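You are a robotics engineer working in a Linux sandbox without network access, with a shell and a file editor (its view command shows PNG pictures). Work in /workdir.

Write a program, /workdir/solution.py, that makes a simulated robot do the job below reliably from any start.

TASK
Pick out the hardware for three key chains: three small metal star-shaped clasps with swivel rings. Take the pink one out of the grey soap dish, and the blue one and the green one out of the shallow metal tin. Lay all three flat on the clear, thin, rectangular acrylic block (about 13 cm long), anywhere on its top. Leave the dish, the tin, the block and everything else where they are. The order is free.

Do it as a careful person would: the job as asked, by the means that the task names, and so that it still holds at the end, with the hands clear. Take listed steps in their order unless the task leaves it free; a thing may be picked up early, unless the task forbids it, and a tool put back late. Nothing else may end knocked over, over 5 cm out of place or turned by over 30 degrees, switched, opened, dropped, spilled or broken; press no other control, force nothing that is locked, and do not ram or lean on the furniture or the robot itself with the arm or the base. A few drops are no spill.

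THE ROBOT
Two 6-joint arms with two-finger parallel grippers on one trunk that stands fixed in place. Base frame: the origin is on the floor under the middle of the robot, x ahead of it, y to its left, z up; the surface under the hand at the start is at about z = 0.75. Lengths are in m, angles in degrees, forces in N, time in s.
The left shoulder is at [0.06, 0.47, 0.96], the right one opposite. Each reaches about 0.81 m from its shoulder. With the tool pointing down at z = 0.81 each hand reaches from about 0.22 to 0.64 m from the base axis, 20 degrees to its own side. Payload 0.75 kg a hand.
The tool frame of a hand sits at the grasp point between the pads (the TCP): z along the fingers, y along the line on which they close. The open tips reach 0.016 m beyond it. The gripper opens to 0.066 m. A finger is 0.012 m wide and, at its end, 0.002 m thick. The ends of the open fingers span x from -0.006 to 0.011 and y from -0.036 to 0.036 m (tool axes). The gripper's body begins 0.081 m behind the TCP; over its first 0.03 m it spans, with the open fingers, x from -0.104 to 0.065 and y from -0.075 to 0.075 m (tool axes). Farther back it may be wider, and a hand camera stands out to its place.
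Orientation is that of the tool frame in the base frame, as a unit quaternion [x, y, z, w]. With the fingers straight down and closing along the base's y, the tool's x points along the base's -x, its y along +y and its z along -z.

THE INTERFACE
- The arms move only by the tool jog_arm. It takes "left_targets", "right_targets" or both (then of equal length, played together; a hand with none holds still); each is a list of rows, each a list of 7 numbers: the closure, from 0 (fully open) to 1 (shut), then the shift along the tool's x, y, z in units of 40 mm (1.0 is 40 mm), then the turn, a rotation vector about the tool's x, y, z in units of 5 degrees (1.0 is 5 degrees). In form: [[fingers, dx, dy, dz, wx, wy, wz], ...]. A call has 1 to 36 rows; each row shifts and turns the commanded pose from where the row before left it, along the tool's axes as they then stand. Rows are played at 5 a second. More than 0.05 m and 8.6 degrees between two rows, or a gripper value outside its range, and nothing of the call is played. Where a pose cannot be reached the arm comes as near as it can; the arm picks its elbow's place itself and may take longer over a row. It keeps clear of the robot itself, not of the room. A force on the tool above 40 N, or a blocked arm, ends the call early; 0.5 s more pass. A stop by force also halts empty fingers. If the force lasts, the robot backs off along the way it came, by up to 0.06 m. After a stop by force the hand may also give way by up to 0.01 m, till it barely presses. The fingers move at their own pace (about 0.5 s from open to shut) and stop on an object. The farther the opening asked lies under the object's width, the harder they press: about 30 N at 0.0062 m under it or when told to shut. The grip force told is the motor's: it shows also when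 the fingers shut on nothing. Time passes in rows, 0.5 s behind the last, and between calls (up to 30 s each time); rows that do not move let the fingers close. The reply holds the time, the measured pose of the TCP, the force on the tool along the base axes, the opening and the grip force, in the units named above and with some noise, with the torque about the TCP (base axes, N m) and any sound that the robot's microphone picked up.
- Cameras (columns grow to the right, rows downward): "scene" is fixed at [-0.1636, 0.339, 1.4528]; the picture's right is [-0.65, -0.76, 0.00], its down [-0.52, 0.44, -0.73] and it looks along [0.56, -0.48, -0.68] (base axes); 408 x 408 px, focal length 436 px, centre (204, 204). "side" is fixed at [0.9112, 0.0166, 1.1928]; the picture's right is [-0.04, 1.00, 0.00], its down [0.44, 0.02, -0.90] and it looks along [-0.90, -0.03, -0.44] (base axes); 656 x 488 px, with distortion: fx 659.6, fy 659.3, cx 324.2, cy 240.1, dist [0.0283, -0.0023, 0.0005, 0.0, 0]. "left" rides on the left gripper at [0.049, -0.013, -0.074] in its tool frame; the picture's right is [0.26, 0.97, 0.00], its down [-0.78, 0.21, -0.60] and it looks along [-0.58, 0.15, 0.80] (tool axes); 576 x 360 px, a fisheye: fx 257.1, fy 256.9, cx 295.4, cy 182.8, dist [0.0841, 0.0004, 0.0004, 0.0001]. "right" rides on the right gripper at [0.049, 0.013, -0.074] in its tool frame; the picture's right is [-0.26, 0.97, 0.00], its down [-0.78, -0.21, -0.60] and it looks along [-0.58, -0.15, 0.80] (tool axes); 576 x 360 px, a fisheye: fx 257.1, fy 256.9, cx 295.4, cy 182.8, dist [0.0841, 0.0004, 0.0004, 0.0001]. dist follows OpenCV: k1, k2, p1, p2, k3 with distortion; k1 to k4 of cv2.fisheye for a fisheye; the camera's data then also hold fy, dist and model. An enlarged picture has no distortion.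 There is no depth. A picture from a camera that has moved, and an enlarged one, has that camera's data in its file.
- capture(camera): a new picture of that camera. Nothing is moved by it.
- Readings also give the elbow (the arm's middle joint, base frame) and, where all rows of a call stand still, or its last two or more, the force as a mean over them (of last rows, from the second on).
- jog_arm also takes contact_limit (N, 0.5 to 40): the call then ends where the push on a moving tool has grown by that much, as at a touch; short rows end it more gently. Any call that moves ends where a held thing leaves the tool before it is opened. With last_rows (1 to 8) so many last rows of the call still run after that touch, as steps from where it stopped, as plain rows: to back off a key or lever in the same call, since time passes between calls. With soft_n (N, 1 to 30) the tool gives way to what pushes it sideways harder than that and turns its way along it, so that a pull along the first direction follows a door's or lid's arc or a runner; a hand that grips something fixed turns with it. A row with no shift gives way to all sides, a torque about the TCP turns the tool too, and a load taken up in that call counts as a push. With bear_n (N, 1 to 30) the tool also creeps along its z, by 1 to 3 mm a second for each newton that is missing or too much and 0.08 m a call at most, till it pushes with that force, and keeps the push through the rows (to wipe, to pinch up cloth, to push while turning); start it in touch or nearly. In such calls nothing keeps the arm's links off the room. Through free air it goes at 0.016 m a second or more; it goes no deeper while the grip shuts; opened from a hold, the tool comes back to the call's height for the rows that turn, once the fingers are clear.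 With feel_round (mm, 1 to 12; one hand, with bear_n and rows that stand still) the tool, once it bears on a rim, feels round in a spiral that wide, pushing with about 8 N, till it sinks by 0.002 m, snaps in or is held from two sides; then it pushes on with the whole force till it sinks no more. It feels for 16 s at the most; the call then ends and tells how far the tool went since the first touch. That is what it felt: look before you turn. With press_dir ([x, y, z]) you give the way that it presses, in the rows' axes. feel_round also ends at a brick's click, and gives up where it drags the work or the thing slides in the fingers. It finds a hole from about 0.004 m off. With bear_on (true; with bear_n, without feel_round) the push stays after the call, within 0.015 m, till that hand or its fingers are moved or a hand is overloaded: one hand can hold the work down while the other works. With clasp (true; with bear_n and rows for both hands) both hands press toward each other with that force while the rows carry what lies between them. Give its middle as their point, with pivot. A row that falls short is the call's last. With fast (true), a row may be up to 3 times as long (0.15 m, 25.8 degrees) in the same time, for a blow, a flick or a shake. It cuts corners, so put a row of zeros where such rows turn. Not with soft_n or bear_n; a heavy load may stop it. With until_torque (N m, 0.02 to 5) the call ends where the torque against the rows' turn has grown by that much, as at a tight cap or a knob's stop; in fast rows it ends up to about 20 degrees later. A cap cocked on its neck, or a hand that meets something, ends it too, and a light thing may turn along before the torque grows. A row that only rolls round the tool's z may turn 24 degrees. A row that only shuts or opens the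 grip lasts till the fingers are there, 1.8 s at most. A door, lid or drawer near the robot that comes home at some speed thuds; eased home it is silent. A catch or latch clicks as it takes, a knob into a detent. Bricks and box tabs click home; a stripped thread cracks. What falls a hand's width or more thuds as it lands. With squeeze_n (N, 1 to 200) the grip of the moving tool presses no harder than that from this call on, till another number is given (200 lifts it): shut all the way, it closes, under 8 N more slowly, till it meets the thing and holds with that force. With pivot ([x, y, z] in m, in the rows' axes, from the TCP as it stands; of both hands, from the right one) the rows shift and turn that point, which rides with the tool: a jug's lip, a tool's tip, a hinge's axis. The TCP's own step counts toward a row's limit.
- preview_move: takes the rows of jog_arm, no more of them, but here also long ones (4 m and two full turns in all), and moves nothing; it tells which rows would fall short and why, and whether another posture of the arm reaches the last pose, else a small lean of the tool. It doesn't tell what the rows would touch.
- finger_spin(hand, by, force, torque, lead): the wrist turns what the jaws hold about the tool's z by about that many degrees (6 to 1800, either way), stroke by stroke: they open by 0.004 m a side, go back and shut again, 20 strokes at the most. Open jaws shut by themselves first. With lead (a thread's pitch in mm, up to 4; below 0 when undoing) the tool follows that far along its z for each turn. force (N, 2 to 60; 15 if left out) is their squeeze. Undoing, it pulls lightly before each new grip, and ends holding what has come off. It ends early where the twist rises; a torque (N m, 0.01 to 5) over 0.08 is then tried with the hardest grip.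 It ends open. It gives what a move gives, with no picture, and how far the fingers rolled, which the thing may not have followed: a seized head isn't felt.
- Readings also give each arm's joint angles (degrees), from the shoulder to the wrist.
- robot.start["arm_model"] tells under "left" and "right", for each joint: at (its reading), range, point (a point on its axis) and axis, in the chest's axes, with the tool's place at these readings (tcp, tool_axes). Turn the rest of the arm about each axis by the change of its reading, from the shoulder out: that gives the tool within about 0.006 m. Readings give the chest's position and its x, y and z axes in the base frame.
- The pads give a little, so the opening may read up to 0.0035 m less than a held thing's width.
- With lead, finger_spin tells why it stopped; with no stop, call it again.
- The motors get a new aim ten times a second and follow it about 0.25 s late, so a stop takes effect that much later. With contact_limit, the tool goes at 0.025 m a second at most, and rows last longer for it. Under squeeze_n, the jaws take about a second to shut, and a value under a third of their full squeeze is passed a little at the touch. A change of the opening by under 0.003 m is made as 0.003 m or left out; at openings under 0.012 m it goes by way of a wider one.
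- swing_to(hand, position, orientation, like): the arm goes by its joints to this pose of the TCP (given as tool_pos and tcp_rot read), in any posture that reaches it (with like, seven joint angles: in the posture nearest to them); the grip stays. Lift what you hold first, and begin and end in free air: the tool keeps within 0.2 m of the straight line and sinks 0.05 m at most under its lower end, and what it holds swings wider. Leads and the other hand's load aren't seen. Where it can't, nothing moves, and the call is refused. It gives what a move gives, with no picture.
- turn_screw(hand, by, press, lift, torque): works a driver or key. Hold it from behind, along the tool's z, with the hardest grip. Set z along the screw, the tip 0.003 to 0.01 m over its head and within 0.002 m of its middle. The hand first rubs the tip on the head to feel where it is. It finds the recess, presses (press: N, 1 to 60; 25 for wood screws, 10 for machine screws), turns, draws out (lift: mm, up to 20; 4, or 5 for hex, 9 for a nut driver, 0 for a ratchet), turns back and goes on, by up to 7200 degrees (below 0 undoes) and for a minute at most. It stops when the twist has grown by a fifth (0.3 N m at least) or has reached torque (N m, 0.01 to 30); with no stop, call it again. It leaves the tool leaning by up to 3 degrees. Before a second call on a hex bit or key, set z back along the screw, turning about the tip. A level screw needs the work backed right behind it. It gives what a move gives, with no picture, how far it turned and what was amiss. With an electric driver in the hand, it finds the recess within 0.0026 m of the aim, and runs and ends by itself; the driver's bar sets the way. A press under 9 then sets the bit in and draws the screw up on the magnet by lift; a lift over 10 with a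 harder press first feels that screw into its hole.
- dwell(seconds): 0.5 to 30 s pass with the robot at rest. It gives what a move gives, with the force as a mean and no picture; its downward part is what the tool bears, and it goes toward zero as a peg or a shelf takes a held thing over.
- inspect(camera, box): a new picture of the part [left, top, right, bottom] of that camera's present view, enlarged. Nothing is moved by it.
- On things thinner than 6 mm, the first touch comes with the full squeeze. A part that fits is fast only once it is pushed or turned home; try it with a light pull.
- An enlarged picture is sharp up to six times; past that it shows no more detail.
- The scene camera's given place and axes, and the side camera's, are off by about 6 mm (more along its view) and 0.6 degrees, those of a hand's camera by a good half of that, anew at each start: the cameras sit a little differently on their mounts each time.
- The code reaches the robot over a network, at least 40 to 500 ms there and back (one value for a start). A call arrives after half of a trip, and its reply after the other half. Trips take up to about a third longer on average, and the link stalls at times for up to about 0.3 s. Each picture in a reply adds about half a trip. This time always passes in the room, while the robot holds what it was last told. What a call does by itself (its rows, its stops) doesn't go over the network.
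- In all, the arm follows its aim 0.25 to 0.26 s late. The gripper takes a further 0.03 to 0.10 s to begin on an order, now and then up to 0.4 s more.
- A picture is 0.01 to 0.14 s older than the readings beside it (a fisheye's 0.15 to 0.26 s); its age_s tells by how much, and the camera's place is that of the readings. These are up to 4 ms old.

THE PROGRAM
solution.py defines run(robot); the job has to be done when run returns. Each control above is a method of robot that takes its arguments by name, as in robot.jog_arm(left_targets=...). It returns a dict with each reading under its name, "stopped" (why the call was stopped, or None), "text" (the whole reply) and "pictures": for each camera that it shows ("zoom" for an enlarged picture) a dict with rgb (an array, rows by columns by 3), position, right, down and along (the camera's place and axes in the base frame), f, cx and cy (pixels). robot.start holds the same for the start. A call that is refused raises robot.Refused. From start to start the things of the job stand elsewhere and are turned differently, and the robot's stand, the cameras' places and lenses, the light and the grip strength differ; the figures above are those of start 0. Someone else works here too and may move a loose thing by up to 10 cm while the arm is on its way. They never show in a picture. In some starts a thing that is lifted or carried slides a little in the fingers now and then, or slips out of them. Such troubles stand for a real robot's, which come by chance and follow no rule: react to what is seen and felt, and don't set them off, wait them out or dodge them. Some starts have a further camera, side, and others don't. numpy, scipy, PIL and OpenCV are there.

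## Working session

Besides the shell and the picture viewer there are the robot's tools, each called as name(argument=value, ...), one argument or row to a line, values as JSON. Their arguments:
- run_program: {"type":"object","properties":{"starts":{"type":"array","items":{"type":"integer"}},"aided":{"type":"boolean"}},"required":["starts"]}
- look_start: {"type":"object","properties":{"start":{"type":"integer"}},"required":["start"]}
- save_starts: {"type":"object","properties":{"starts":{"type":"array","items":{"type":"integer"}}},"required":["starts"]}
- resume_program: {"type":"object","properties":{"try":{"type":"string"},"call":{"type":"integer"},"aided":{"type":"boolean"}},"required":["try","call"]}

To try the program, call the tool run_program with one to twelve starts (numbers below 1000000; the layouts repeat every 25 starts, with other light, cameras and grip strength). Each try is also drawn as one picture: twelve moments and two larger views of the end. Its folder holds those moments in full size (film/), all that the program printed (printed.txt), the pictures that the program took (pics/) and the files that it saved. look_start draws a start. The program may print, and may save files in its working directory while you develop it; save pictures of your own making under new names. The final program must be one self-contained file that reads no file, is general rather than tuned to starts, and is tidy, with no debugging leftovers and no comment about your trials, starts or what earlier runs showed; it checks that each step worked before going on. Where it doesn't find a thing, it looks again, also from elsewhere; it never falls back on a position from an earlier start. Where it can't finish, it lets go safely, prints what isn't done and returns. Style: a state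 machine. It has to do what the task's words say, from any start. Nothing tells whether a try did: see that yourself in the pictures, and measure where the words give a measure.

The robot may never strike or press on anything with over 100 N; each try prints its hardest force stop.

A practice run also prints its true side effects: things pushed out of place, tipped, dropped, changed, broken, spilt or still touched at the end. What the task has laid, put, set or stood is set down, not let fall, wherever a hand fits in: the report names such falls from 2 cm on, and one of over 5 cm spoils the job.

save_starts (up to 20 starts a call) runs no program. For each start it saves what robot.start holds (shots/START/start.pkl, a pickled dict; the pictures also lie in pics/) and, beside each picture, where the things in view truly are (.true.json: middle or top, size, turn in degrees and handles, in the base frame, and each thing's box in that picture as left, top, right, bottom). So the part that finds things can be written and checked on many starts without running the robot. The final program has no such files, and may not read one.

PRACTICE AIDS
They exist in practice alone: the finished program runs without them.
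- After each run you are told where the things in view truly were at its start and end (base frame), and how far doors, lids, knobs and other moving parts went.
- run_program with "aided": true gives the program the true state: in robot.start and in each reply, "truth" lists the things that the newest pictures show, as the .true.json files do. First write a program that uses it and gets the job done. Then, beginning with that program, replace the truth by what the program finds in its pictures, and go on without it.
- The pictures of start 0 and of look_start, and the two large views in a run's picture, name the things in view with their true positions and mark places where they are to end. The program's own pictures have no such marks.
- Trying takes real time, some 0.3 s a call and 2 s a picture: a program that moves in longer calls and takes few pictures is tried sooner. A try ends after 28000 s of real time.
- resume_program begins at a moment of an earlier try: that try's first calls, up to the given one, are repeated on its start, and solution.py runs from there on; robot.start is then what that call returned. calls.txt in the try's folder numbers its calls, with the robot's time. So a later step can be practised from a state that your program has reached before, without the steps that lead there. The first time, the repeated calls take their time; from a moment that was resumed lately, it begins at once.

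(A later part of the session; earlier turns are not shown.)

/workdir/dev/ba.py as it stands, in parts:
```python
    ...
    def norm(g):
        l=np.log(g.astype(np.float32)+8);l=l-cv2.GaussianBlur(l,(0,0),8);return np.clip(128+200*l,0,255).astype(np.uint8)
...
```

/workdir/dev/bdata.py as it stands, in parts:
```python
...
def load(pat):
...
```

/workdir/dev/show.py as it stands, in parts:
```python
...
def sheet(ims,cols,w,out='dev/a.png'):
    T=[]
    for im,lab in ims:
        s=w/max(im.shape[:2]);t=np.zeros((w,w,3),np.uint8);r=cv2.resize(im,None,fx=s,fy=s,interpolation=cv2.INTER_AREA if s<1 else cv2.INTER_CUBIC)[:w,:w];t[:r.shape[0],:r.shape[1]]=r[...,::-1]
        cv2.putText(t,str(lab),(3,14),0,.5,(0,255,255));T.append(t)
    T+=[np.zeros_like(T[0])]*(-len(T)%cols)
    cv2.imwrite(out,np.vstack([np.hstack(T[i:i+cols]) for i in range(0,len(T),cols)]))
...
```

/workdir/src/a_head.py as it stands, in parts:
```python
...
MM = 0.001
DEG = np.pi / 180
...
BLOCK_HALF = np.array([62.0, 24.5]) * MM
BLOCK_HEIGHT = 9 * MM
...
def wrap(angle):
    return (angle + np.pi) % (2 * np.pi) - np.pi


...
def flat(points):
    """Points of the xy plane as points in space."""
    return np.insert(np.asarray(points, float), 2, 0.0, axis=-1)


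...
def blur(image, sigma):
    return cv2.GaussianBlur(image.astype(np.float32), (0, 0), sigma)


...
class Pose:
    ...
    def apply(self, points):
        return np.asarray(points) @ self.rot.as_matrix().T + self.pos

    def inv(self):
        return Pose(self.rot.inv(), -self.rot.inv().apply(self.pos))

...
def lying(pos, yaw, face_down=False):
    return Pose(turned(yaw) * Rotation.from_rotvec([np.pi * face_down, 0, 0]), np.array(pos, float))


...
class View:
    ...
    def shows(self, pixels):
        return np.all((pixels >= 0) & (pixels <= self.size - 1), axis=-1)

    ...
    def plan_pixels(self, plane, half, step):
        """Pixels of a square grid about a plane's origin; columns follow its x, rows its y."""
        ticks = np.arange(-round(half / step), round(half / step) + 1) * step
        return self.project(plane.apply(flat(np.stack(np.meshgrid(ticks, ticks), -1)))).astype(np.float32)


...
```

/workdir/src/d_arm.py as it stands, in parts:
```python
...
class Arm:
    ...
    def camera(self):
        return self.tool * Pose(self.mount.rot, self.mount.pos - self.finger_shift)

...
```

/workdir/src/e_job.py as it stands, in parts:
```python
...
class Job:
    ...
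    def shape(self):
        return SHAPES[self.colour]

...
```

```bash
cd /workdir && cat src/e_job.py dev/spy.py dev/aid1.py dev/bdata.py
```

```text
# ---------------------------------------------------------------- planning

def body_overhang(yaw):
    """How far the gripper's body stands out from the fingers on the side away from the robot."""
    return max(0.104 * np.cos(yaw), 0.075 * abs(np.sin(yaw)) + 0.02 * abs(np.cos(yaw)), -0.065 * np.cos(yaw))


def grip_yaws(arm, grip):
    """The hand's turns that close along a grip's axis, the one with the least overhang first."""
    yaws = [wrap(grip.yaw + quarter) for quarter in (np.pi / 2, -np.pi / 2)]
    return sorted((yaw for yaw in yaws if arm.wrist_allows(yaw, grip.pos)), key=np.cos)


def edge_margin(points):
    """How far points, given in the block's frame, keep inside its top."""
    return (BLOCK_HALF - np.abs(points[..., :2])).min((-1, -2))


def plan_place(arm, shape, held, block, laid):
    """Where on the block to lay a held clasp: the fingers' place in the block's frame, and their turn.

    The large clasps go to the ends and the small one into the middle, clear of the edges and
    of the clasps already laid, with the gripper's body kept toward the robot.
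    """
    half_gap = shape.grip_width / 2 + RELEASE_GAP + 3 * MM
    fingers = flat([(x, y) for x in (-FINGER_HALF_WIDTH, FINGER_HALF_WIDTH) for y in (-half_gap, half_gap)])
    others = [pose.apply(SHAPES[colour].points[::12])[:, :2] for colour, pose in laid.items()]
    spots = flat(np.mgrid[-56:56.1:2, -16:16.1:2].reshape(2, -1).T * MM)
    best_score, best = -np.inf, None
    for turn in np.arange(0, 360, 8) * DEG:
        hand = turned(turn) * FINGERS_DOWN
        outline = spots[:, None] + hand.apply(held.apply(shape.hull))
        margins = edge_margin(outline)
        from_middle = np.abs(outline[..., 0])
        own_part = MIDDLE_HALF - from_middle.max(1) if shape is SMALL else from_middle.min(1) - MIDDLE_HALF
        margins = np.minimum(margins, own_part + 3 * MM)
        for index in np.argsort(-margins)[:24]:
            margin, pos, yaw = min(margins[index], 6 * MM), block.apply(spots[index]), block.yaw + turn
            if not arm.wrist_allows(yaw, pos):
                continue
            own = np.r_[outline[index], spots[index] + hand.apply(fingers)][:, None, :2]
            for other in others:
                margin = min(margin, np.linalg.norm(own - other, axis=-1).min() + MM)
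            score = (margin - 0.02 * arm.lean_needed(pos) - 0.004 * np.linalg.norm(pos - arm.shoulder)
                     - 0.3 * max(pos[0] + body_overhang(yaw) - block.pos[0] - 0.09, 0)
                     - 0.0003 * abs(arm.wrist_angle(yaw, pos) - arm.wrist_angle(tool_yaw(arm.tool.rot), arm.tool.pos)))
            if score > best_score:
                best_score, best = score, (spots[index], turn)
    return best


# ---------------------------------------------------------------- the job

class Job:
    """The state machine: each state does one step, checks it and returns the next state."""

    def __init__(self, robot):
        self.robot = robot
        self.left, self.right = Arm(robot, "left"), Arm(robot, "right")
        self.arm = None             # the arm at work; the other one is parked
        self.colour = None          # the clasp being worked on
        self.clasps = {}            # colour: where it was last seen
        self.laid = {}              # colour: its pose in the block's frame, for those seen to lie well
        self.block = None           # pose of the middle of the block's top
        self.held = None            # pose of the held clasp relative to the fingers' ends
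        self.carry_z = None
        self.tries = dict.fromkeys(SHAPES, 0)

    def run(self):
        state = self.set_up
        while state:
            try:
                state = state()
            except (Trouble, self.robot.Refused) as trouble:
                print(f"{state.__name__}, {self.colour} clasp: {trouble}")
                state = self.back_off if state != self.finish else None

    @property
    def shape(self):
        return SHAPES[self.colour]

    # ---- shared moves and looks

    def rise(self):
        ends = self.arm.ends
        if ends.pos[2] < TRAVEL_Z - 0.03:
            self.arm.move(self.arm.target(np.r_[ends.pos[:2], TRAVEL_Z], tool_yaw(ends.rot)))

    def park(self, arm):
        arm.opening = FULL_OPENING
        arm.move(arm.target(np.array([0.3, 0.38 * arm.outward, TRAVEL_Z]), 0), hold=2)

    def use(self, arm):
        if self.arm not in (None, arm):
            self.rise()
            self.park(self.arm)
        self.arm = arm

    def nearest_arm(self, pos):
        return min((self.left, self.right), key=lambda arm: np.linalg.norm(pos - arm.shoulder))

    def survey(self, spot, reach, yaw=0.0):
        """Look down on a spot from a height that clears everything on the table."""
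        self.rise()
        if not self.held:
            self.arm.opening = FULL_OPENING
        pos = np.r_[(spot - 0.02 * heading(yaw))[:2], TRAVEL_Z]
        outward = pos - self.arm.shoulder
        pos -= np.clip(np.linalg.norm(outward) - 0.52, 0, 0.06) * heading(bearing(outward))
        self.arm.move(self.arm.target(pos, yaw), hold=2)
        return self.arm.look(spot, reach)

    def see_clasp(self, near, reach):
        pose, likeness = find_clasp(self.arm.look(near, reach + Shape.HALF), self.colour, near, reach)
        if likeness < GOOD_LIKENESS:
            raise Trouble("the clasp is not where it was")
        return pose

    def note_clasp(self, pose):
        self.clasps[self.colour] = lying(pose.pos, pose.yaw, pose.face_down)
        return self.clasps[self.colour]

    def grip_target(self, height):
        """The hand's pose above the clasp, by the half turn nearer to the present one."""
        grip, yaw = self.clasps[self.colour] * self.shape.grip, tool_yaw(self.arm.tool.rot)
        return self.arm.target(grip.pos + height * UP, yaw + wrap(2 * (grip.yaw + np.pi / 2 - yaw)) / 2)

    def check_hold(self):
        if self.arm.width < 0.6 * self.shape.grip_width:
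            self.clasps[self.colour], self.held = self.arm.ends * self.held, None
            raise Trouble("the clasp is not in the fingers")

    def see_held(self, view):
        """Renew the clasp's pose in the fingers, where it may have slid."""
        pose, likeness = fit_clasp(view, tint(view.rgb, self.colour), self.shape, self.arm.ends * self.held, 15 * DEG)
        if likeness > GOOD_LIKENESS:
            self.held = self.arm.ends.inv() * pose

    def note_laid(self, view):
        """Find which clasps lie flat and well inside the block's top."""
        self.laid = {}
        for colour, shape in SHAPES.items():
            if self.held and colour == self.colour:
                continue
            pose, likeness = find_clasp(view, colour, self.block.pos + WIRE_RADIUS * UP, 0.075)
            if likeness > GOOD_LIKENESS:
                pose = self.block.inv() * onto_plane(view, pose, self.block.pos[2] + WIRE_RADIUS)
                self.clasps[colour] = self.block * pose
                if edge_margin(pose.pos[None]) > 7 * MM and edge_margin(pose.apply(shape.hull)) > -4 * MM:
                    self.laid[colour] = pose

    def sight(self):
        """Come down over the clasp through several views, which give its place and the arm's skew."""
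        arm, clasp = self.arm, self.clasps[self.colour]
        yaws = grip_yaws(arm, clasp * self.shape.grip)
        yaw = yaws[(self.tries[self.colour] - 1) // 2 % len(yaws)]
        self.rise()
        arm.opening = self.shape.grip_width + 2 * GRIP_GAP
        arm.move(arm.target(np.r_[clasp.pos[:2], TRAVEL_Z], yaw))
        sightings = []
        for sideways, height in ((0, 0.11), (0.035, 0.075), (-0.035, 0.075), (0, 0.055), (0, 0.027)):
            arm.move(arm.target(clasp.pos + sideways * heading(yaw + np.pi / 2) + height * UP, yaw), hold=2)
            clasp = self.note_clasp(self.see_clasp(clasp.pos, 0.025 if sightings else 0.055))
            sightings.append((arm.reading, arm.camera.inv().apply(clasp.pos)))
        in_hand = arm.tool.inv() * clasp
        place = arm.calibrate_skew(sightings)
        self.note_clasp(Pose((arm.tool * in_hand).rot, place))

    # ---- states

    def set_up(self):
        """Part the arms and calibrate each camera on its fingers, against a bright background."""
        for arm in (self.left, self.right):
            self.park(arm)
        for arm in (self.left, self.right):
            for yaw in np.array([0, 20, -20, 40, -40, 60]) * DEG * arm.outward:
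                arm.move(arm.target(arm.ends.pos, yaw), hold=2)
                arm.calibrate_fingers()
                if arm.finger_contrast > 0.7:
                    break
            print('fingers', arm.side, mm(arm.finger_shift), arm.finger_contrast, yaw)
        return self.choose

    def choose(self):
        waiting = [colour for colour in ORDER if colour not in self.laid and self.tries[colour] < MAX_TRIES]
        if not waiting:
            return self.finish
        self.colour = waiting[0]
        self.tries[self.colour] += 1
        return self.search

    def search(self):
        """Find the clasp: first where it was last seen, then along the table."""
        last = self.clasps.get(self.colour)
        spots = [last.pos] if last else []
        for spot, yaw in [(spot, 0.0) for spot in spots] + LOOKOUTS:
            spot = np.r_[spot[:2], TABLE_Z + 8 * MM]
            self.use(self.nearest_arm(spot))
            view = self.survey(spot, 0.15, yaw)
            pose, likeness = find_clasp(view, self.colour, spot, 0.125)
            if likeness < .85 and likeness > .5: print('search', self.colour, spot, round(likeness, 2), mm(pose.pos))
            if likeness > GOOD_LIKENESS:
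                self.note_clasp(onto_plane(view, pose, spot[2]))
                self.use(self.nearest_arm(pose.pos))
                if not self.arm.skew_known:
                    self.sight()
                return self.find_block
        raise Trouble("the clasp was not found")

    def find_block(self):
        self.survey_block()
        if self.held:
            return self.carry
        return self.choose if self.colour in self.laid else self.grip

    def survey_block(self):
        """Find the block, and the clasps on it: first where it was last seen, then along the table."""
        spots = [(self.block.pos, 0.0)] if self.block else []
        for spot, yaw in spots + sorted(LOOKOUTS, key=lambda lookout: abs(lookout[0][1])):
            spot = np.r_[spot[:2], TABLE_Z + BLOCK_HEIGHT]
            if self.arm.lean_needed(spot) > 30 * DEG:
                continue
            block = self.locate_block(self.survey(spot, 0.17, yaw), lying(spot, 0), 0.12, np.pi / 2)
            if block:
                view = self.arm.look(block.pos, 0.085)
                self.block = self.locate_block(view, block, 0.01, 5 * DEG) or block
                self.note_laid(view)
                return
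        raise Trouble("the block was not found")

    def grip(self):
        """Set the fingers down on both sides of the star and close them."""
        arm = self.arm
        self.sight()
        arm.settle(self.grip_target(0.013), 1.5 * MM)
        clasp = self.note_clasp(self.see_clasp(self.clasps[self.colour].pos, 0.012))
        n = len(self.robot.log)
        met = arm.touch_down(self.grip_target(-WIRE_RADIUS), 1.5 * MM)
        f = self.robot.log[-1][2][arm.side + '_wrist_force'][2]; n = len(self.robot.log) - n
        clasp = self.see_clasp(clasp.pos, 0.012)
        miss = (arm.ends.inv() * clasp * self.shape.grip).pos
        print('grip', self.colour, 'skew', dg(arm.skew), 'yaw', round(tool_yaw(arm.tool.rot) / DEG), 'miss', mm(miss), met, n, f)
        if abs(miss[0]) > 3 * MM or abs(miss[1]) > GRIP_GAP or miss[2] > 2.5 * MM:
            raise Trouble("the fingers did not come down beside the star")
        self.held, self.origin = arm.ends.inv() * clasp, arm.ends
        arm.grip(0, squeeze_n=SQUEEZE)
        self.check_hold()
        return self.lift

    def lift(self):
        """Raise the clasp just over the rim of what it lay in."""
        arm, ends = self.arm, self.arm.ends
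        self.carry_z = max(ends.pos[2], TABLE_Z + 5 * MM) + 0.026
        arm.lift_off()
        arm.settle(Pose(ends.rot, np.r_[ends.pos[:2], self.carry_z]), 8 * MM)
        self.check_hold()
        self.see_held(arm.look(arm.ends.pos, 0.045))
        print('held', arm.width, mm((self.held * self.shape.grip).pos), np.round(self.held.rot.apply(UP)[:2] / DEG), round(wrap(2*(self.held * self.shape.grip).yaw+np.pi)/2/DEG))
        return self.carry

    def carry(self):
        """Carry the clasp low to a free place over the block, and look at both from there."""
        arm = self.arm
        spot, turn = plan_place(arm, self.shape, self.held, self.block, self.laid)
        goal, yaw = np.r_[self.block.apply(spot)[:2], self.carry_z], self.block.yaw + turn
        begin = arm.ends.pos
        wrists = arm.wrist_angle(tool_yaw(arm.tool.rot), begin), arm.wrist_angle(yaw, goal)
        if begin[2] > self.carry_z + 0.03:
            arm.move(arm.target(np.r_[goal[:2], begin[2]], yaw))
            arm.move(arm.target(goal + 0.01 * UP, yaw))
        else:
            for share in np.linspace(0, 1, int(np.linalg.norm(goal - begin) / 0.05) + 2)[1:]:
                pos = np.r_[(begin + share * (goal - begin))[:2], self.carry_z]
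                arm.nudge(arm.target(pos, bearing(pos - arm.shoulder) + wrists[0] + share * (wrists[1] - wrists[0])))
                self.check_hold()
        for _ in range(3):
            self.place = arm.target(self.block.apply(spot), self.block.yaw + turn)
            arm.settle(Pose(self.place.rot, self.place.pos + 0.02 * UP), 3 * MM)
            self.check_hold()
            view = arm.look((self.block.pos + arm.ends.pos) / 2, 0.075)
            block = self.locate_block(view, self.block, 0.02, 10 * DEG)
            if not block:
                return self.find_block
            shift, self.block = np.linalg.norm(block.apply(spot) - self.place.pos), block
            before = self.held
            self.see_held(view)
            spot = spot + (turned(turn) * FINGERS_DOWN).apply(before.pos - self.held.pos) * [1, 1, 0]
            self.place = arm.target(self.block.apply(spot), self.block.yaw + turn)
            print('place', mm(spot), round(turn / DEG), 'yaw', round(wrap(yaw) / DEG), 'lean', round(arm.lean_needed(goal) / DEG), 'shift', mm(shift))
            if shift < 6 * MM:
                return self.lay
        return self.find_block

    def lay(self):
        """Set the clasp down, let go and leave it."""
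        if not self.arm.touch_down(self.place, 0.01):
            raise Trouble("there was nothing to lay the clasp on")
        self.check_hold()
        self.let_go()
        return self.check

    def check(self):
        self.survey_block()
        return self.choose

    def let_go(self):
        arm = self.arm
        self.clasps[self.colour], self.held = arm.ends * self.held, None
        arm.grip(arm.width + 2 * RELEASE_GAP)
        ends = arm.ends
        arm.lift_off()
        arm.nudge(Pose(ends.rot, ends.pos + 0.03 * UP))

    def back_off(self):
        """After trouble, get clear of the table and start over with what is left to do."""
        if self.held and self.arm.width < 0.6 * self.shape.grip_width:
            self.clasps[self.colour], self.held = self.arm.ends * self.held, None
        if self.arm.ends.pos[2] < TABLE_Z + 0.02:
            self.arm.lift_off()
        if self.held:
            self.tries[self.colour] += 1
            return self.find_block if self.tries[self.colour] < MAX_TRIES else None
        return self.choose

    def finish(self):
        if self.arm:
            self.rise()
            self.park(self.arm)
        missing = [colour for colour in ORDER if colour not in self.laid]
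        print("Not on the block: " + ", ".join(missing) if missing else "All three clasps lie on the block.")


def run(robot):
    Job(robot).run()

# ================= development harness
import pickle
class Spy:
    def __init__(s, robot):
        s.r = robot; s.start = robot.start; s.Refused = robot.Refused; s.log = [('start', {}, robot.start)]; s.truth = robot.start.get('truth')
    def __getattr__(s, name):
        def call(**kw):
            r = getattr(s.r, name)(**kw); s.log.append((name, kw, r))
            if r.get('truth'): s.truth = r['truth']
            return r
        return call
    def note(s, tag, **kw): s.log.append(('note', dict(kw, tag=tag), {}))
    def save(s): pickle.dump(s.log, open('log.pkl', 'wb'))
def mm(v): return np.round(np.array(v) * 1000, 1)
def dg(r): return np.round(r.as_rotvec() / DEG, 1)
def _locate(self, view, guess, reach, play):
    t=[t for t in self.robot.truth if t['name']=='acrylic block'] 
    if t: self.tb=t[0]
    elif not hasattr(self,'tb'): self.tb=[t for t in self.robot.start['truth'] if t['name']=='acrylic block'][0]
    t=self.tb;c=t.get('top') or t['centre'];yaw=t['yaw']*DEG
    if self.block: yaw=self.block.yaw+wrap(2*(yaw-self.block.yaw))/2
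    self.robot.note('block',index=len(self.robot.log)-1,cam=(view.camera.rot.as_quat(),view.camera.pos),guess=(guess.pos,guess.yaw),reach=reach,play=play,true=(c[0],c[1],yaw),side=self.arm.side,width=self.arm.width,tool=(self.arm.tool.rot.as_quat(),self.arm.tool.pos))
    return lying([c[0],c[1],.759],yaw)
_nl=Job.note_laid
def _note_laid(self,view):
    old=dict(self.laid);_nl(self,view)
    for c in self.clasps:
        p=self.block.inv()*self.clasps[c]
        if c not in self.laid and np.linalg.norm(p.pos)<.07: self.laid[c]=p
Job.note_laid=_note_laid
Job.locate_block=_locate
def run(robot):
    robot=Spy(robot)
    try: Job(robot).run()
    finally: robot.save()
import pickle,sys,glob
sys.path.insert(0,'dev');from show import sheet
exec(open('src/a_head.py').read()+open('src/b_clasp.py').read())
def load(pat):
    D=[]
    for run in sorted(glob.glob(pat)):
        L=pickle.load(open(run+'/log.pkl','rb'))
        for n,kw,r in L:
            if n=='note' and kw['tag']=='block':
                v=View(L[kw['index']][2]['pictures']['zoom'],Pose(Rotation.from_quat(kw['cam'][0]),kw['cam'][1]))
                D.append(dict(kw,view=v,name=f"{run[5:]} {kw['index']}",true=lying([*kw['true'][:2],.759],kw['true'][2])))
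    return D
if __name__=='__main__':
    D=load('runs/008*');ims=[]
    for k in(0,1,4,9,10,11,15,18):
        d=D[k];v=d['view'];px=v.plan_pixels(d['true'],.09,.0005)
        l=np.log(blur(v.rgb,.8)+10);o=cv2.remap(l,px,None,cv2.INTER_LINEAR)
        c=o[...,0]-o[...,1];c=blur(c,2);c-=np.median(c);y=o.mean(2);hp=y-blur(y,4)
        g=lambda a,s:cv2.cvtColor(np.clip(128+a*s,0,255).astype(np.uint8),cv2.COLOR_GRAY2RGB)
        ims+=[(g(c,4000),d['name']),(g(hp,4000),'')]
    sheet(ims,4,390)
```

```bash
cd /workdir && cat dev/show.py dev/grips.py dev/trace.py; ls runs; python3 dev/bdata.py
```

```text
import pickle,sys,numpy as np,cv2
def sheet(ims,cols,w,out='dev/a.png'):
    T=[]
    for im,lab in ims:
        s=w/max(im.shape[:2]);t=np.zeros((w,w,3),np.uint8);r=cv2.resize(im,None,fx=s,fy=s,interpolation=cv2.INTER_AREA if s<1 else cv2.INTER_CUBIC)[:w,:w];t[:r.shape[0],:r.shape[1]]=r[...,::-1]
        cv2.putText(t,str(lab),(3,14),0,.5,(0,255,255));T.append(t)
    T+=[np.zeros_like(T[0])]*(-len(T)%cols)
    cv2.imwrite(out,np.vstack([np.hstack(T[i:i+cols]) for i in range(0,len(T),cols)]))
if __name__=='__main__':
    L=pickle.load(open(sys.argv[1]+'/log.pkl','rb'))
    P=[i for i,(n,kw,r) in enumerate(L) if n in('inspect','capture')]
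    idx=[int(a) for a in sys.argv[4:]] or P
    sheet([(list(L[i][2]['pictures'].values())[0]['rgb'],i) for i in idx],int(sys.argv[2]),int(sys.argv[3]))
    print(P)
import pickle,sys,glob,numpy as np
sys.path.insert(0,'dev');from show import sheet
ims=[]
for run in sorted(glob.glob(sys.argv[1])):
    L=pickle.load(open(run+'/log.pkl','rb'))
    for i,(n,kw,r) in enumerate(L):
        if 'squeeze_n' in kw:
            h='left' if 'left_targets' in kw else 'right'
            a=max(k for k in range(i) if L[k][0]=='inspect');b=min(k for k in range(i,len(L)) if L[k][0]=='inspect')
            a0=max(k for k in range(a) if L[k][0]=='inspect')
            P=np.array([L[k][2][h+'_tool_pos'] for k in range(a0-1,i+1) if L[k][0]=='jog_arm'])*1000
            print(run[5:],i,h[0],r[h+'_width'],' '.join('%.1f,%.1f,%.1f'%tuple(p) for p in P-P[0]))
            if len(sys.argv)>2 and f'{run[5:]}:{i}' in sys.argv[2:]:
                for k in(a0,a,b):
                    im=L[k][2]['pictures']['zoom']['rgb'];ims.append(((255*(im[200:520,128:448]/255)**.7).astype(np.uint8),f'{run[5:]} {k}'))
if ims: sheet(ims,6,265)
import pickle,sys,numpy as np
L=pickle.load(open(sys.argv[1]+'/log.pkl','rb'));lo=int(sys.argv[2]) if len(sys.argv)>2 else 0;hi=int(sys.argv[3]) if len(sys.argv)>3 else 9999
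seen={}
for i,(n,kw,r) in enumerate(L):
    ch=[]
    for t in r.get('truth',[]) or []:
        if t['name'] in('star key clasp','small baking tin','soap dish','acrylic block','paper rinse cup'):
            v=(tuple(t.get('centre',t.get('top'))),t.get('yaw'),t.get('tilt'))
            if v not in seen.setdefault(t['name'],set()): seen[t['name']].add(v);ch.append(f"{t['name'].split()[-1]}{v}")
    if not lo<=i<=hi: continue
    if n=='jog_arm':
        h='left' if 'left_targets' in kw else 'right';rows=np.array(kw[h+'_targets'])
        if len(sys.argv)>2: print(i,h[0],len(rows),np.round(rows[:,1:4].sum(0)*40,1),np.round(np.array(r[h+'_tool_pos'])*1000,1),r[h+'_wrist_force'],r[h+'_width'],r['stopped'] or '',*ch)
        elif ch: print(i,n,*ch)
    elif ch or len(sys.argv)>2: print(i,n,kw.get('camera',kw.get('tag','')),*ch)
002_start0
003_start0
004_start0
004_start3
005_start10
005_start3
005_start5
006_start0
006_start3
007_start0
008_start0
008_start10
009_start2
009_start28
009_start36
009_start5
009_start8
```

View /workdir/start0/pics/000_scene.png

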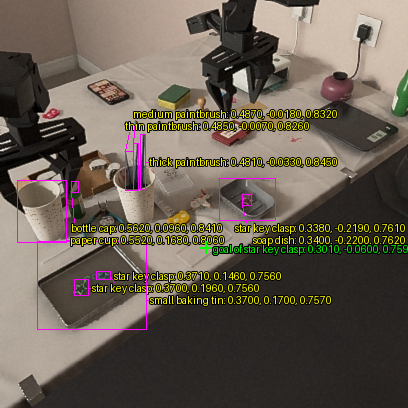

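View /workdir/dev/a.png

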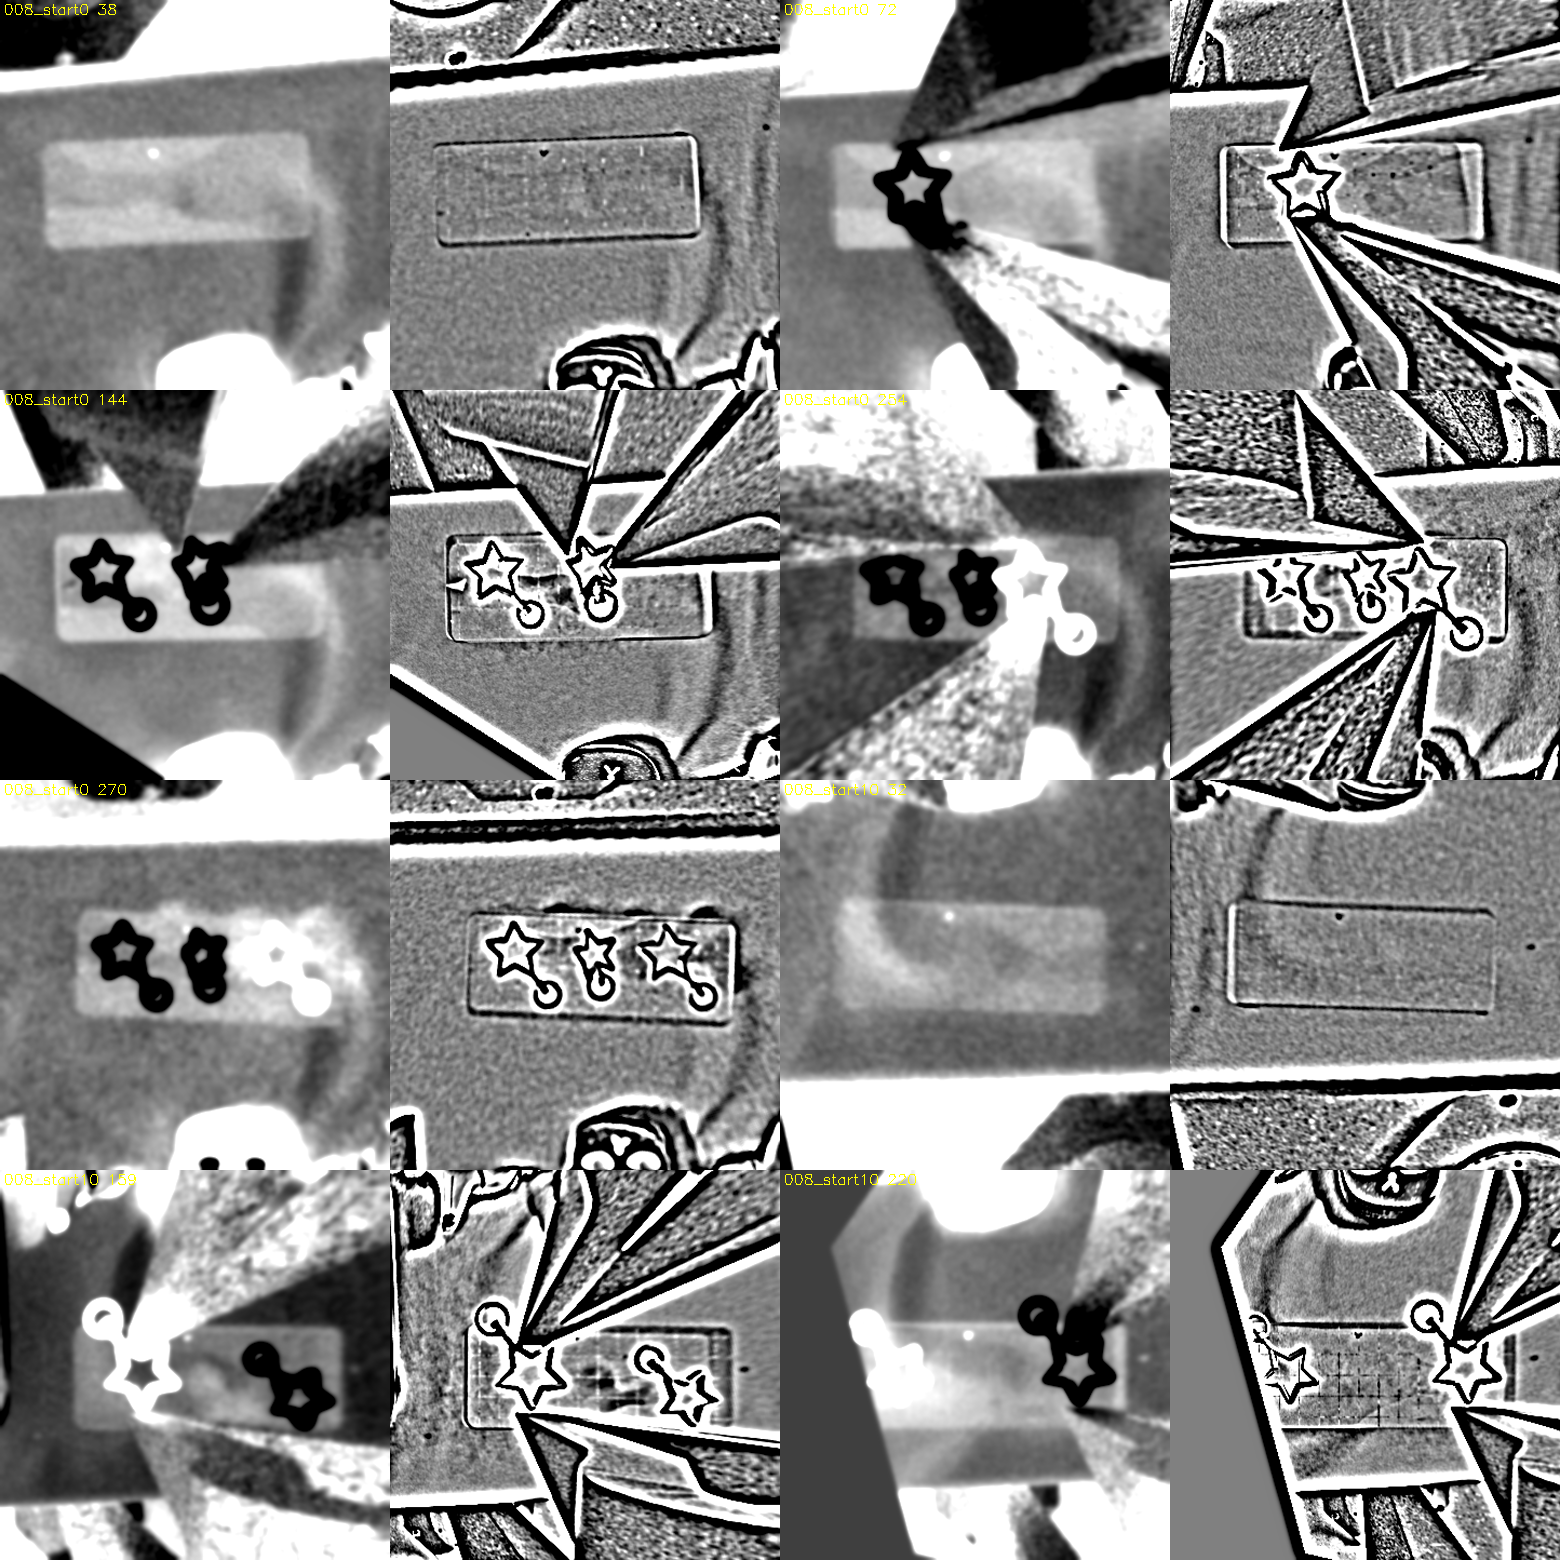

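```bash
cd /workdir && cat > src/c_block.py <<'EOF'


# ---------------------------------------------------------------- the block

def bare_cloth(view, pixels):
    """A plan's brightness and redness, and where it shows the bare table cloth or clear acrylic over it."""
    light = cv2.remap(np.log(blur(view.rgb, 0.8) + 10), pixels, None, cv2.INTER_LINEAR)
    bright, red = light.mean(2), light[..., 0] - light[..., 1]
    hue = np.stack([red, light[..., 2] - light[..., 1]], -1)
    bare = view.shows(pixels)
    bare &= bright > np.percentile(bright[bare], 80) - 0.45
    bare &= np.linalg.norm(blur(hue, 1) - np.median(hue[bare], axis=0), axis=-1) < 0.055
    return np.stack([bright, red, cv2.erode(bare.astype(np.float32), np.ones((5, 5)))], -1)


def upright_edges(plan):
    """Two signs of an acrylic edge along a plan's columns, each up to 1: a step in redness, and a thin line."""
    bright, red, bare = np.moveaxis(plan, 2, 0)

    def smooth(image, sigma):
        weight, total = (cv2.GaussianBlur(part, (0, 0), sigma, sigmaY=4) for part in (bare, image * bare))
        return total / (weight + 1e-6)

    def against_noise(signal, floor):
        noise = max(4 * np.median(np.abs(signal[bare > 0.5])), floor)
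        return bare * signal / np.hypot(signal, noise)

    step = against_noise(np.gradient(smooth(red, 1.2) - smooth(red, 3.5), axis=1), 3e-4)
    line = against_noise(smooth(bright, 0.7) - smooth(bright, 1.6), 1e-3) ** 2
    return step, cv2.dilate(line, np.ones((1, 3)))


def side_supports(plan, camera, offsets, half, scale):
    """How well the two sides that lie across a plan's x axis show, for each place of the block's middle."""
    along = (1, 2 * round(half[1] - 3) + 1)
    step, line = (cv2.blur(sign, along)[offsets + len(plan) // 2] for sign in upright_edges(plan))
    supports = []
    for side in (-1, 1):
        top = offsets + side * half[0] * scale
        foot = top + side * np.maximum(side * (camera[0] - top), 0) * BLOCK_HEIGHT / MM / camera[2]
        top, foot = (np.round(edge).astype(int) + len(plan) // 2 for edge in (top, foot))
        supports.append(-side * step[:, foot] + (line[:, top] + line[:, foot]) / 2)
    return np.moveaxis(supports, 2, 1)
EOF
cat > dev/tb.py <<'EOF'
import sys,time
sys.path.insert(0,'dev')
from bdata import *
exec(open('src/c_block.py').read())
D=load('runs/009*')
ims=[]
for k in (0,2,5,14,16,30,44,46):
    d=D[k];v=d['view'];px=v.plan_pixels(d['true'],.1,MM)
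    plan=bare_cloth(v,px)
    sx,lx=upright_edges(plan);sy,ly=upright_edges(np.ascontiguousarray(plan.swapaxes(0,1)))
    o=cv2.remap(v.rgb,px,None,1)
    g=lambda a,b:np.clip(np.stack([a,b,b*0],-1)*255,0,255).astype(np.uint8)
    ims+=[(o,d['name']),(g(.5+.5*sx,.5+.5*sy.T),''),(g(lx,ly.T),'')]
sheet(ims,6,260)
EOF
python3 dev/tb.py
```

```text
(no output)
```

View /workdir/dev/a.png

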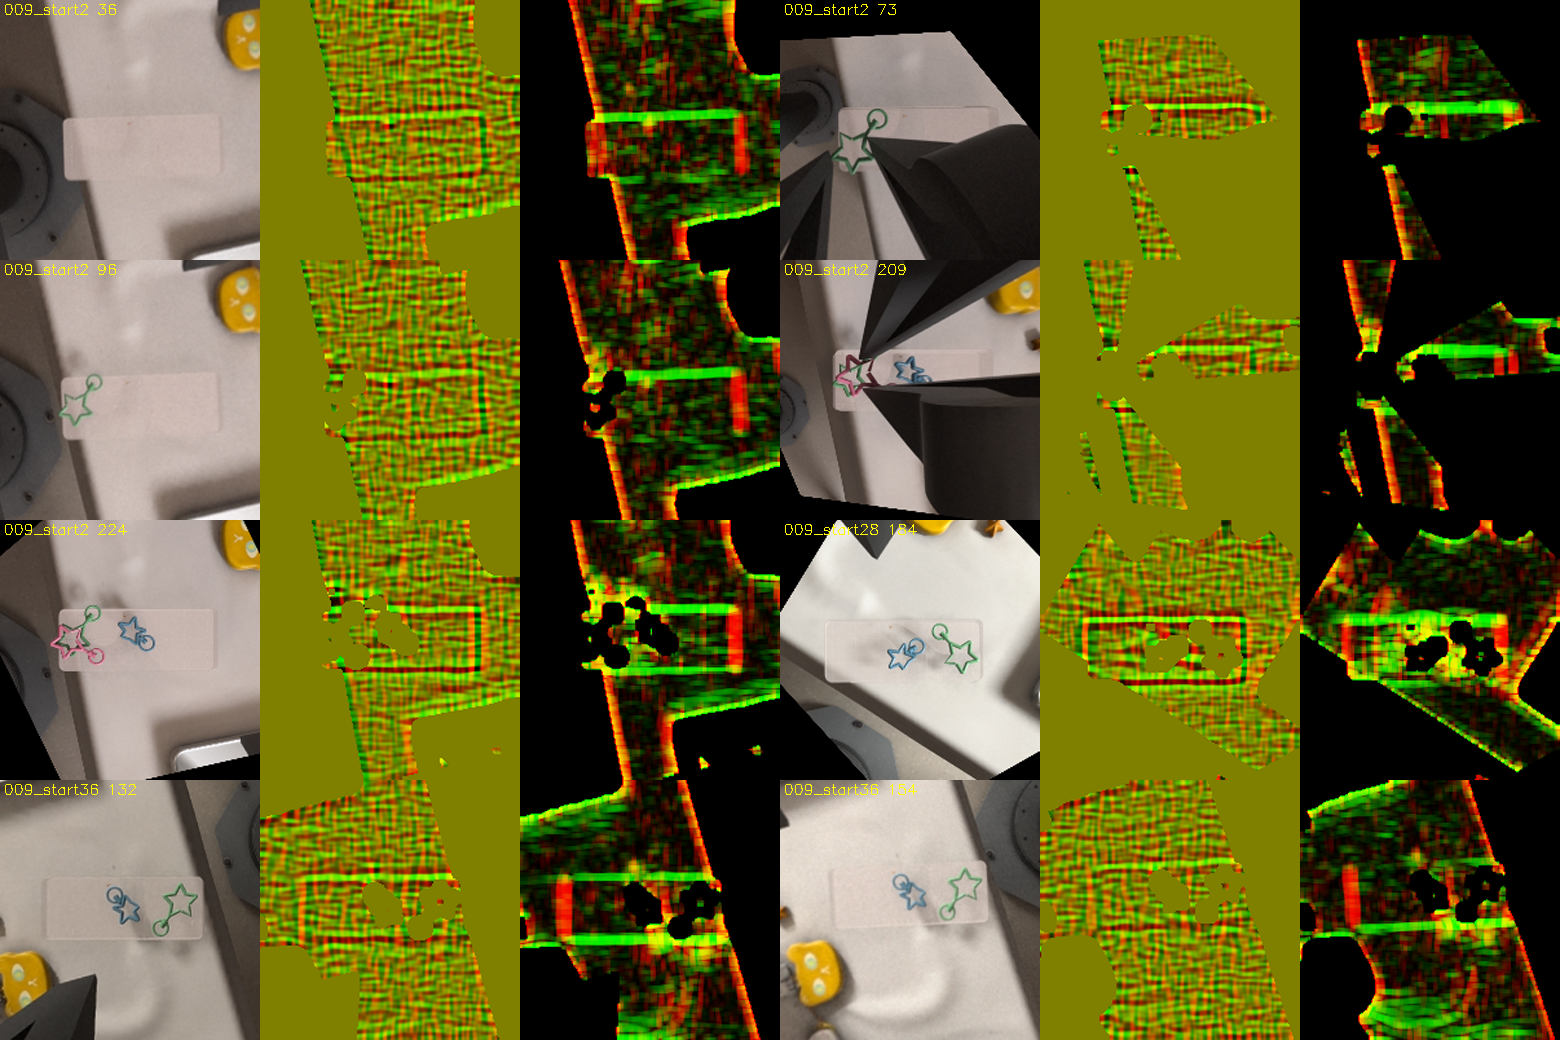

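```bash
cd /workdir && cat > src/c_block.py <<'EOF'


# ---------------------------------------------------------------- the block

def cloth_plan(view, plane, half):
    """A plan in millimetre steps: brightness, redness, and where it shows bare cloth or clear acrylic."""
    pixels = view.plan_pixels(plane, half, MM)
    light = cv2.remap(np.log(blur(view.rgb, 0.8) + 10), pixels, None, cv2.INTER_LINEAR)
    bright, hue = light.mean(2), light[..., ::2] - light[..., 1:2]
    bare = view.shows(pixels)
    bare &= bright > np.percentile(bright[bare], 85) - 0.45
    bare &= np.linalg.norm(blur(hue, 0.7) - np.median(hue[bare], axis=0), axis=-1) < 0.055
    return np.stack([bright, hue[..., 0], cv2.erode(bare.astype(np.float32), np.ones((3, 3)))], -1)


def upright_edges(plan):
    """Two signs of an acrylic edge along a plan's columns, each up to 1: a step in redness, and a thin line."""
    bright, red, bare = np.moveaxis(plan, 2, 0).copy()
    inner = cv2.erode(bare, np.ones((1, 5)))

    def smooth(image, sigma):
        weight, total = (cv2.GaussianBlur(part, (0, 0), sigma, sigmaY=4) for part in (bare, image * bare))
        return total / (weight + 1e-6)

    def against_noise(signal, floor):
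        return inner * signal / np.hypot(signal, max(4 * np.median(np.abs(signal[inner > 0.5])), floor))

    step = against_noise(np.gradient(smooth(red, 1.2) - smooth(red, 3.5), axis=1), 3e-4)
    line = against_noise(smooth(bright, 0.7) - smooth(bright, 1.6), 1e-3) ** 2
    return step, cv2.GaussianBlur(line, (3, 1), 1) - 0.3 * inner


def side_supports(plan, camera, half, offsets):
    """The length of edge seen on the two sides that lie across a plan's x axis, for each place of the block."""
    length, middle = 2 * round(half[1] - 3) + 1, len(plan) // 2
    step, line = (cv2.blur(sign, (1, length))[offsets + middle] * length for sign in upright_edges(plan))
    supports = []
    for side in (-1, 1):
        top = offsets + side * half[0]
        foot = top + side * np.maximum(side * (camera[0] - top), 0) * BLOCK_HEIGHT / (camera[2] * MM + BLOCK_HEIGHT)
        top, foot = (np.round(edge).astype(int) + middle for edge in (top, foot))
        supports.append(-side * step[:, foot] + (line[:, top] + line[:, foot]) / 2)
    return np.array(supports)


def match_block(view, guess, reach, yaws, pull=0.0):
    """The best match for the block's top near a guess, and the length of edge (mm) seen on each of its sides.

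    The pull, in mm of edge per mm squared, keeps it at the guess where the sides in view leave it free.
    """
    offsets = np.arange(-round(reach / MM), round(reach / MM) + 1)
    plan = cloth_plan(view, guess, reach + 0.075)
    best = (-np.inf,)
    for yaw in yaws:
        plane, middle = guess * lying([0, 0, 0], yaw), len(plan) // 2
        camera = plane.inv().apply(view.camera.pos) / MM
        square = cv2.warpAffine(plan, cv2.getRotationMatrix2D((middle, middle), yaw / DEG, 1), plan.shape[:2])
        ends = side_supports(square, camera, BLOCK_HALF / MM, offsets)
        flanks = side_supports(square.swapaxes(0, 1), camera[[1, 0, 2]], BLOCK_HALF[::-1] / MM, offsets)
        sides = np.concatenate([ends, flanks.swapaxes(1, 2)])
        score = 1.5 * sides[:2].sum(0) + sides[2:].sum(0) - pull * (offsets ** 2 + offsets[:, None] ** 2)
        row, column = np.unravel_index(score.argmax(), score.shape)
        if score[row, column] > best[0]:
            best = score[row, column], plane * lying(flat(offsets[[column, row]]) * MM, 0), sides[:, row, column]
    return best[1:]
EOF
cat > dev/tb.py <<'EOF'
import sys,time
sys.path.insert(0,'dev')
from bdata import *
exec(open('src/c_block.py').read())
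np.set_printoptions(precision=1,suppress=True,linewidth=200)
D=load(sys.argv[1])
last=None
for k,d in enumerate(D):
    v=d['view'];t=time.time()
    if d['reach']>.1:
        b,s=match_block(v,lying(d['guess'][0],0),.12,np.arange(-90,90,3)*DEG);kind='wide '
    elif d['reach']<.015:
        b,s=match_block(v,d['true'],.025,np.arange(-8,8.1,1)*DEG);kind='near ';last=b
    else:
        b,s=match_block(v,last,.015,np.arange(-6,6.1,1)*DEG,.15);kind='HOVER'
    ref=last if kind=='HOVER' else d['true']
    e=ref.inv()*b
    print(k,d['name'],d['side'][0],kind,e.pos[:2]*1000,round(wrap(2*e.yaw)/2/DEG,1),s,round(time.time()-t,1))
EOF
python3 dev/tb.py 'runs/00[89]*'
```

```text
0 008_start0 38 l wide  [-8.1 -2.6] -3.0 [ 37.   52.2 136.7 169.2] 1.2Traceback (most recent call last):
  File "/workdir/dev/tb.py", line 15, in <module>
    b,s=match_block(v,last,.015,np.arange(-6,6.1,1)*DEG,.15);kind='HOVER'
        ~~~~~~~~~~~^^^^^^^^^^^^^^^^^^^^^^^^^^^^^^^^^^^^^^^^^
  File "<string>", line 52, in match_block
  File "<string>", line 7, in cloth_plan
  File "<string>", line 141, in plan_pixels
AttributeError: 'NoneType' object has no attribute 'apply'
```

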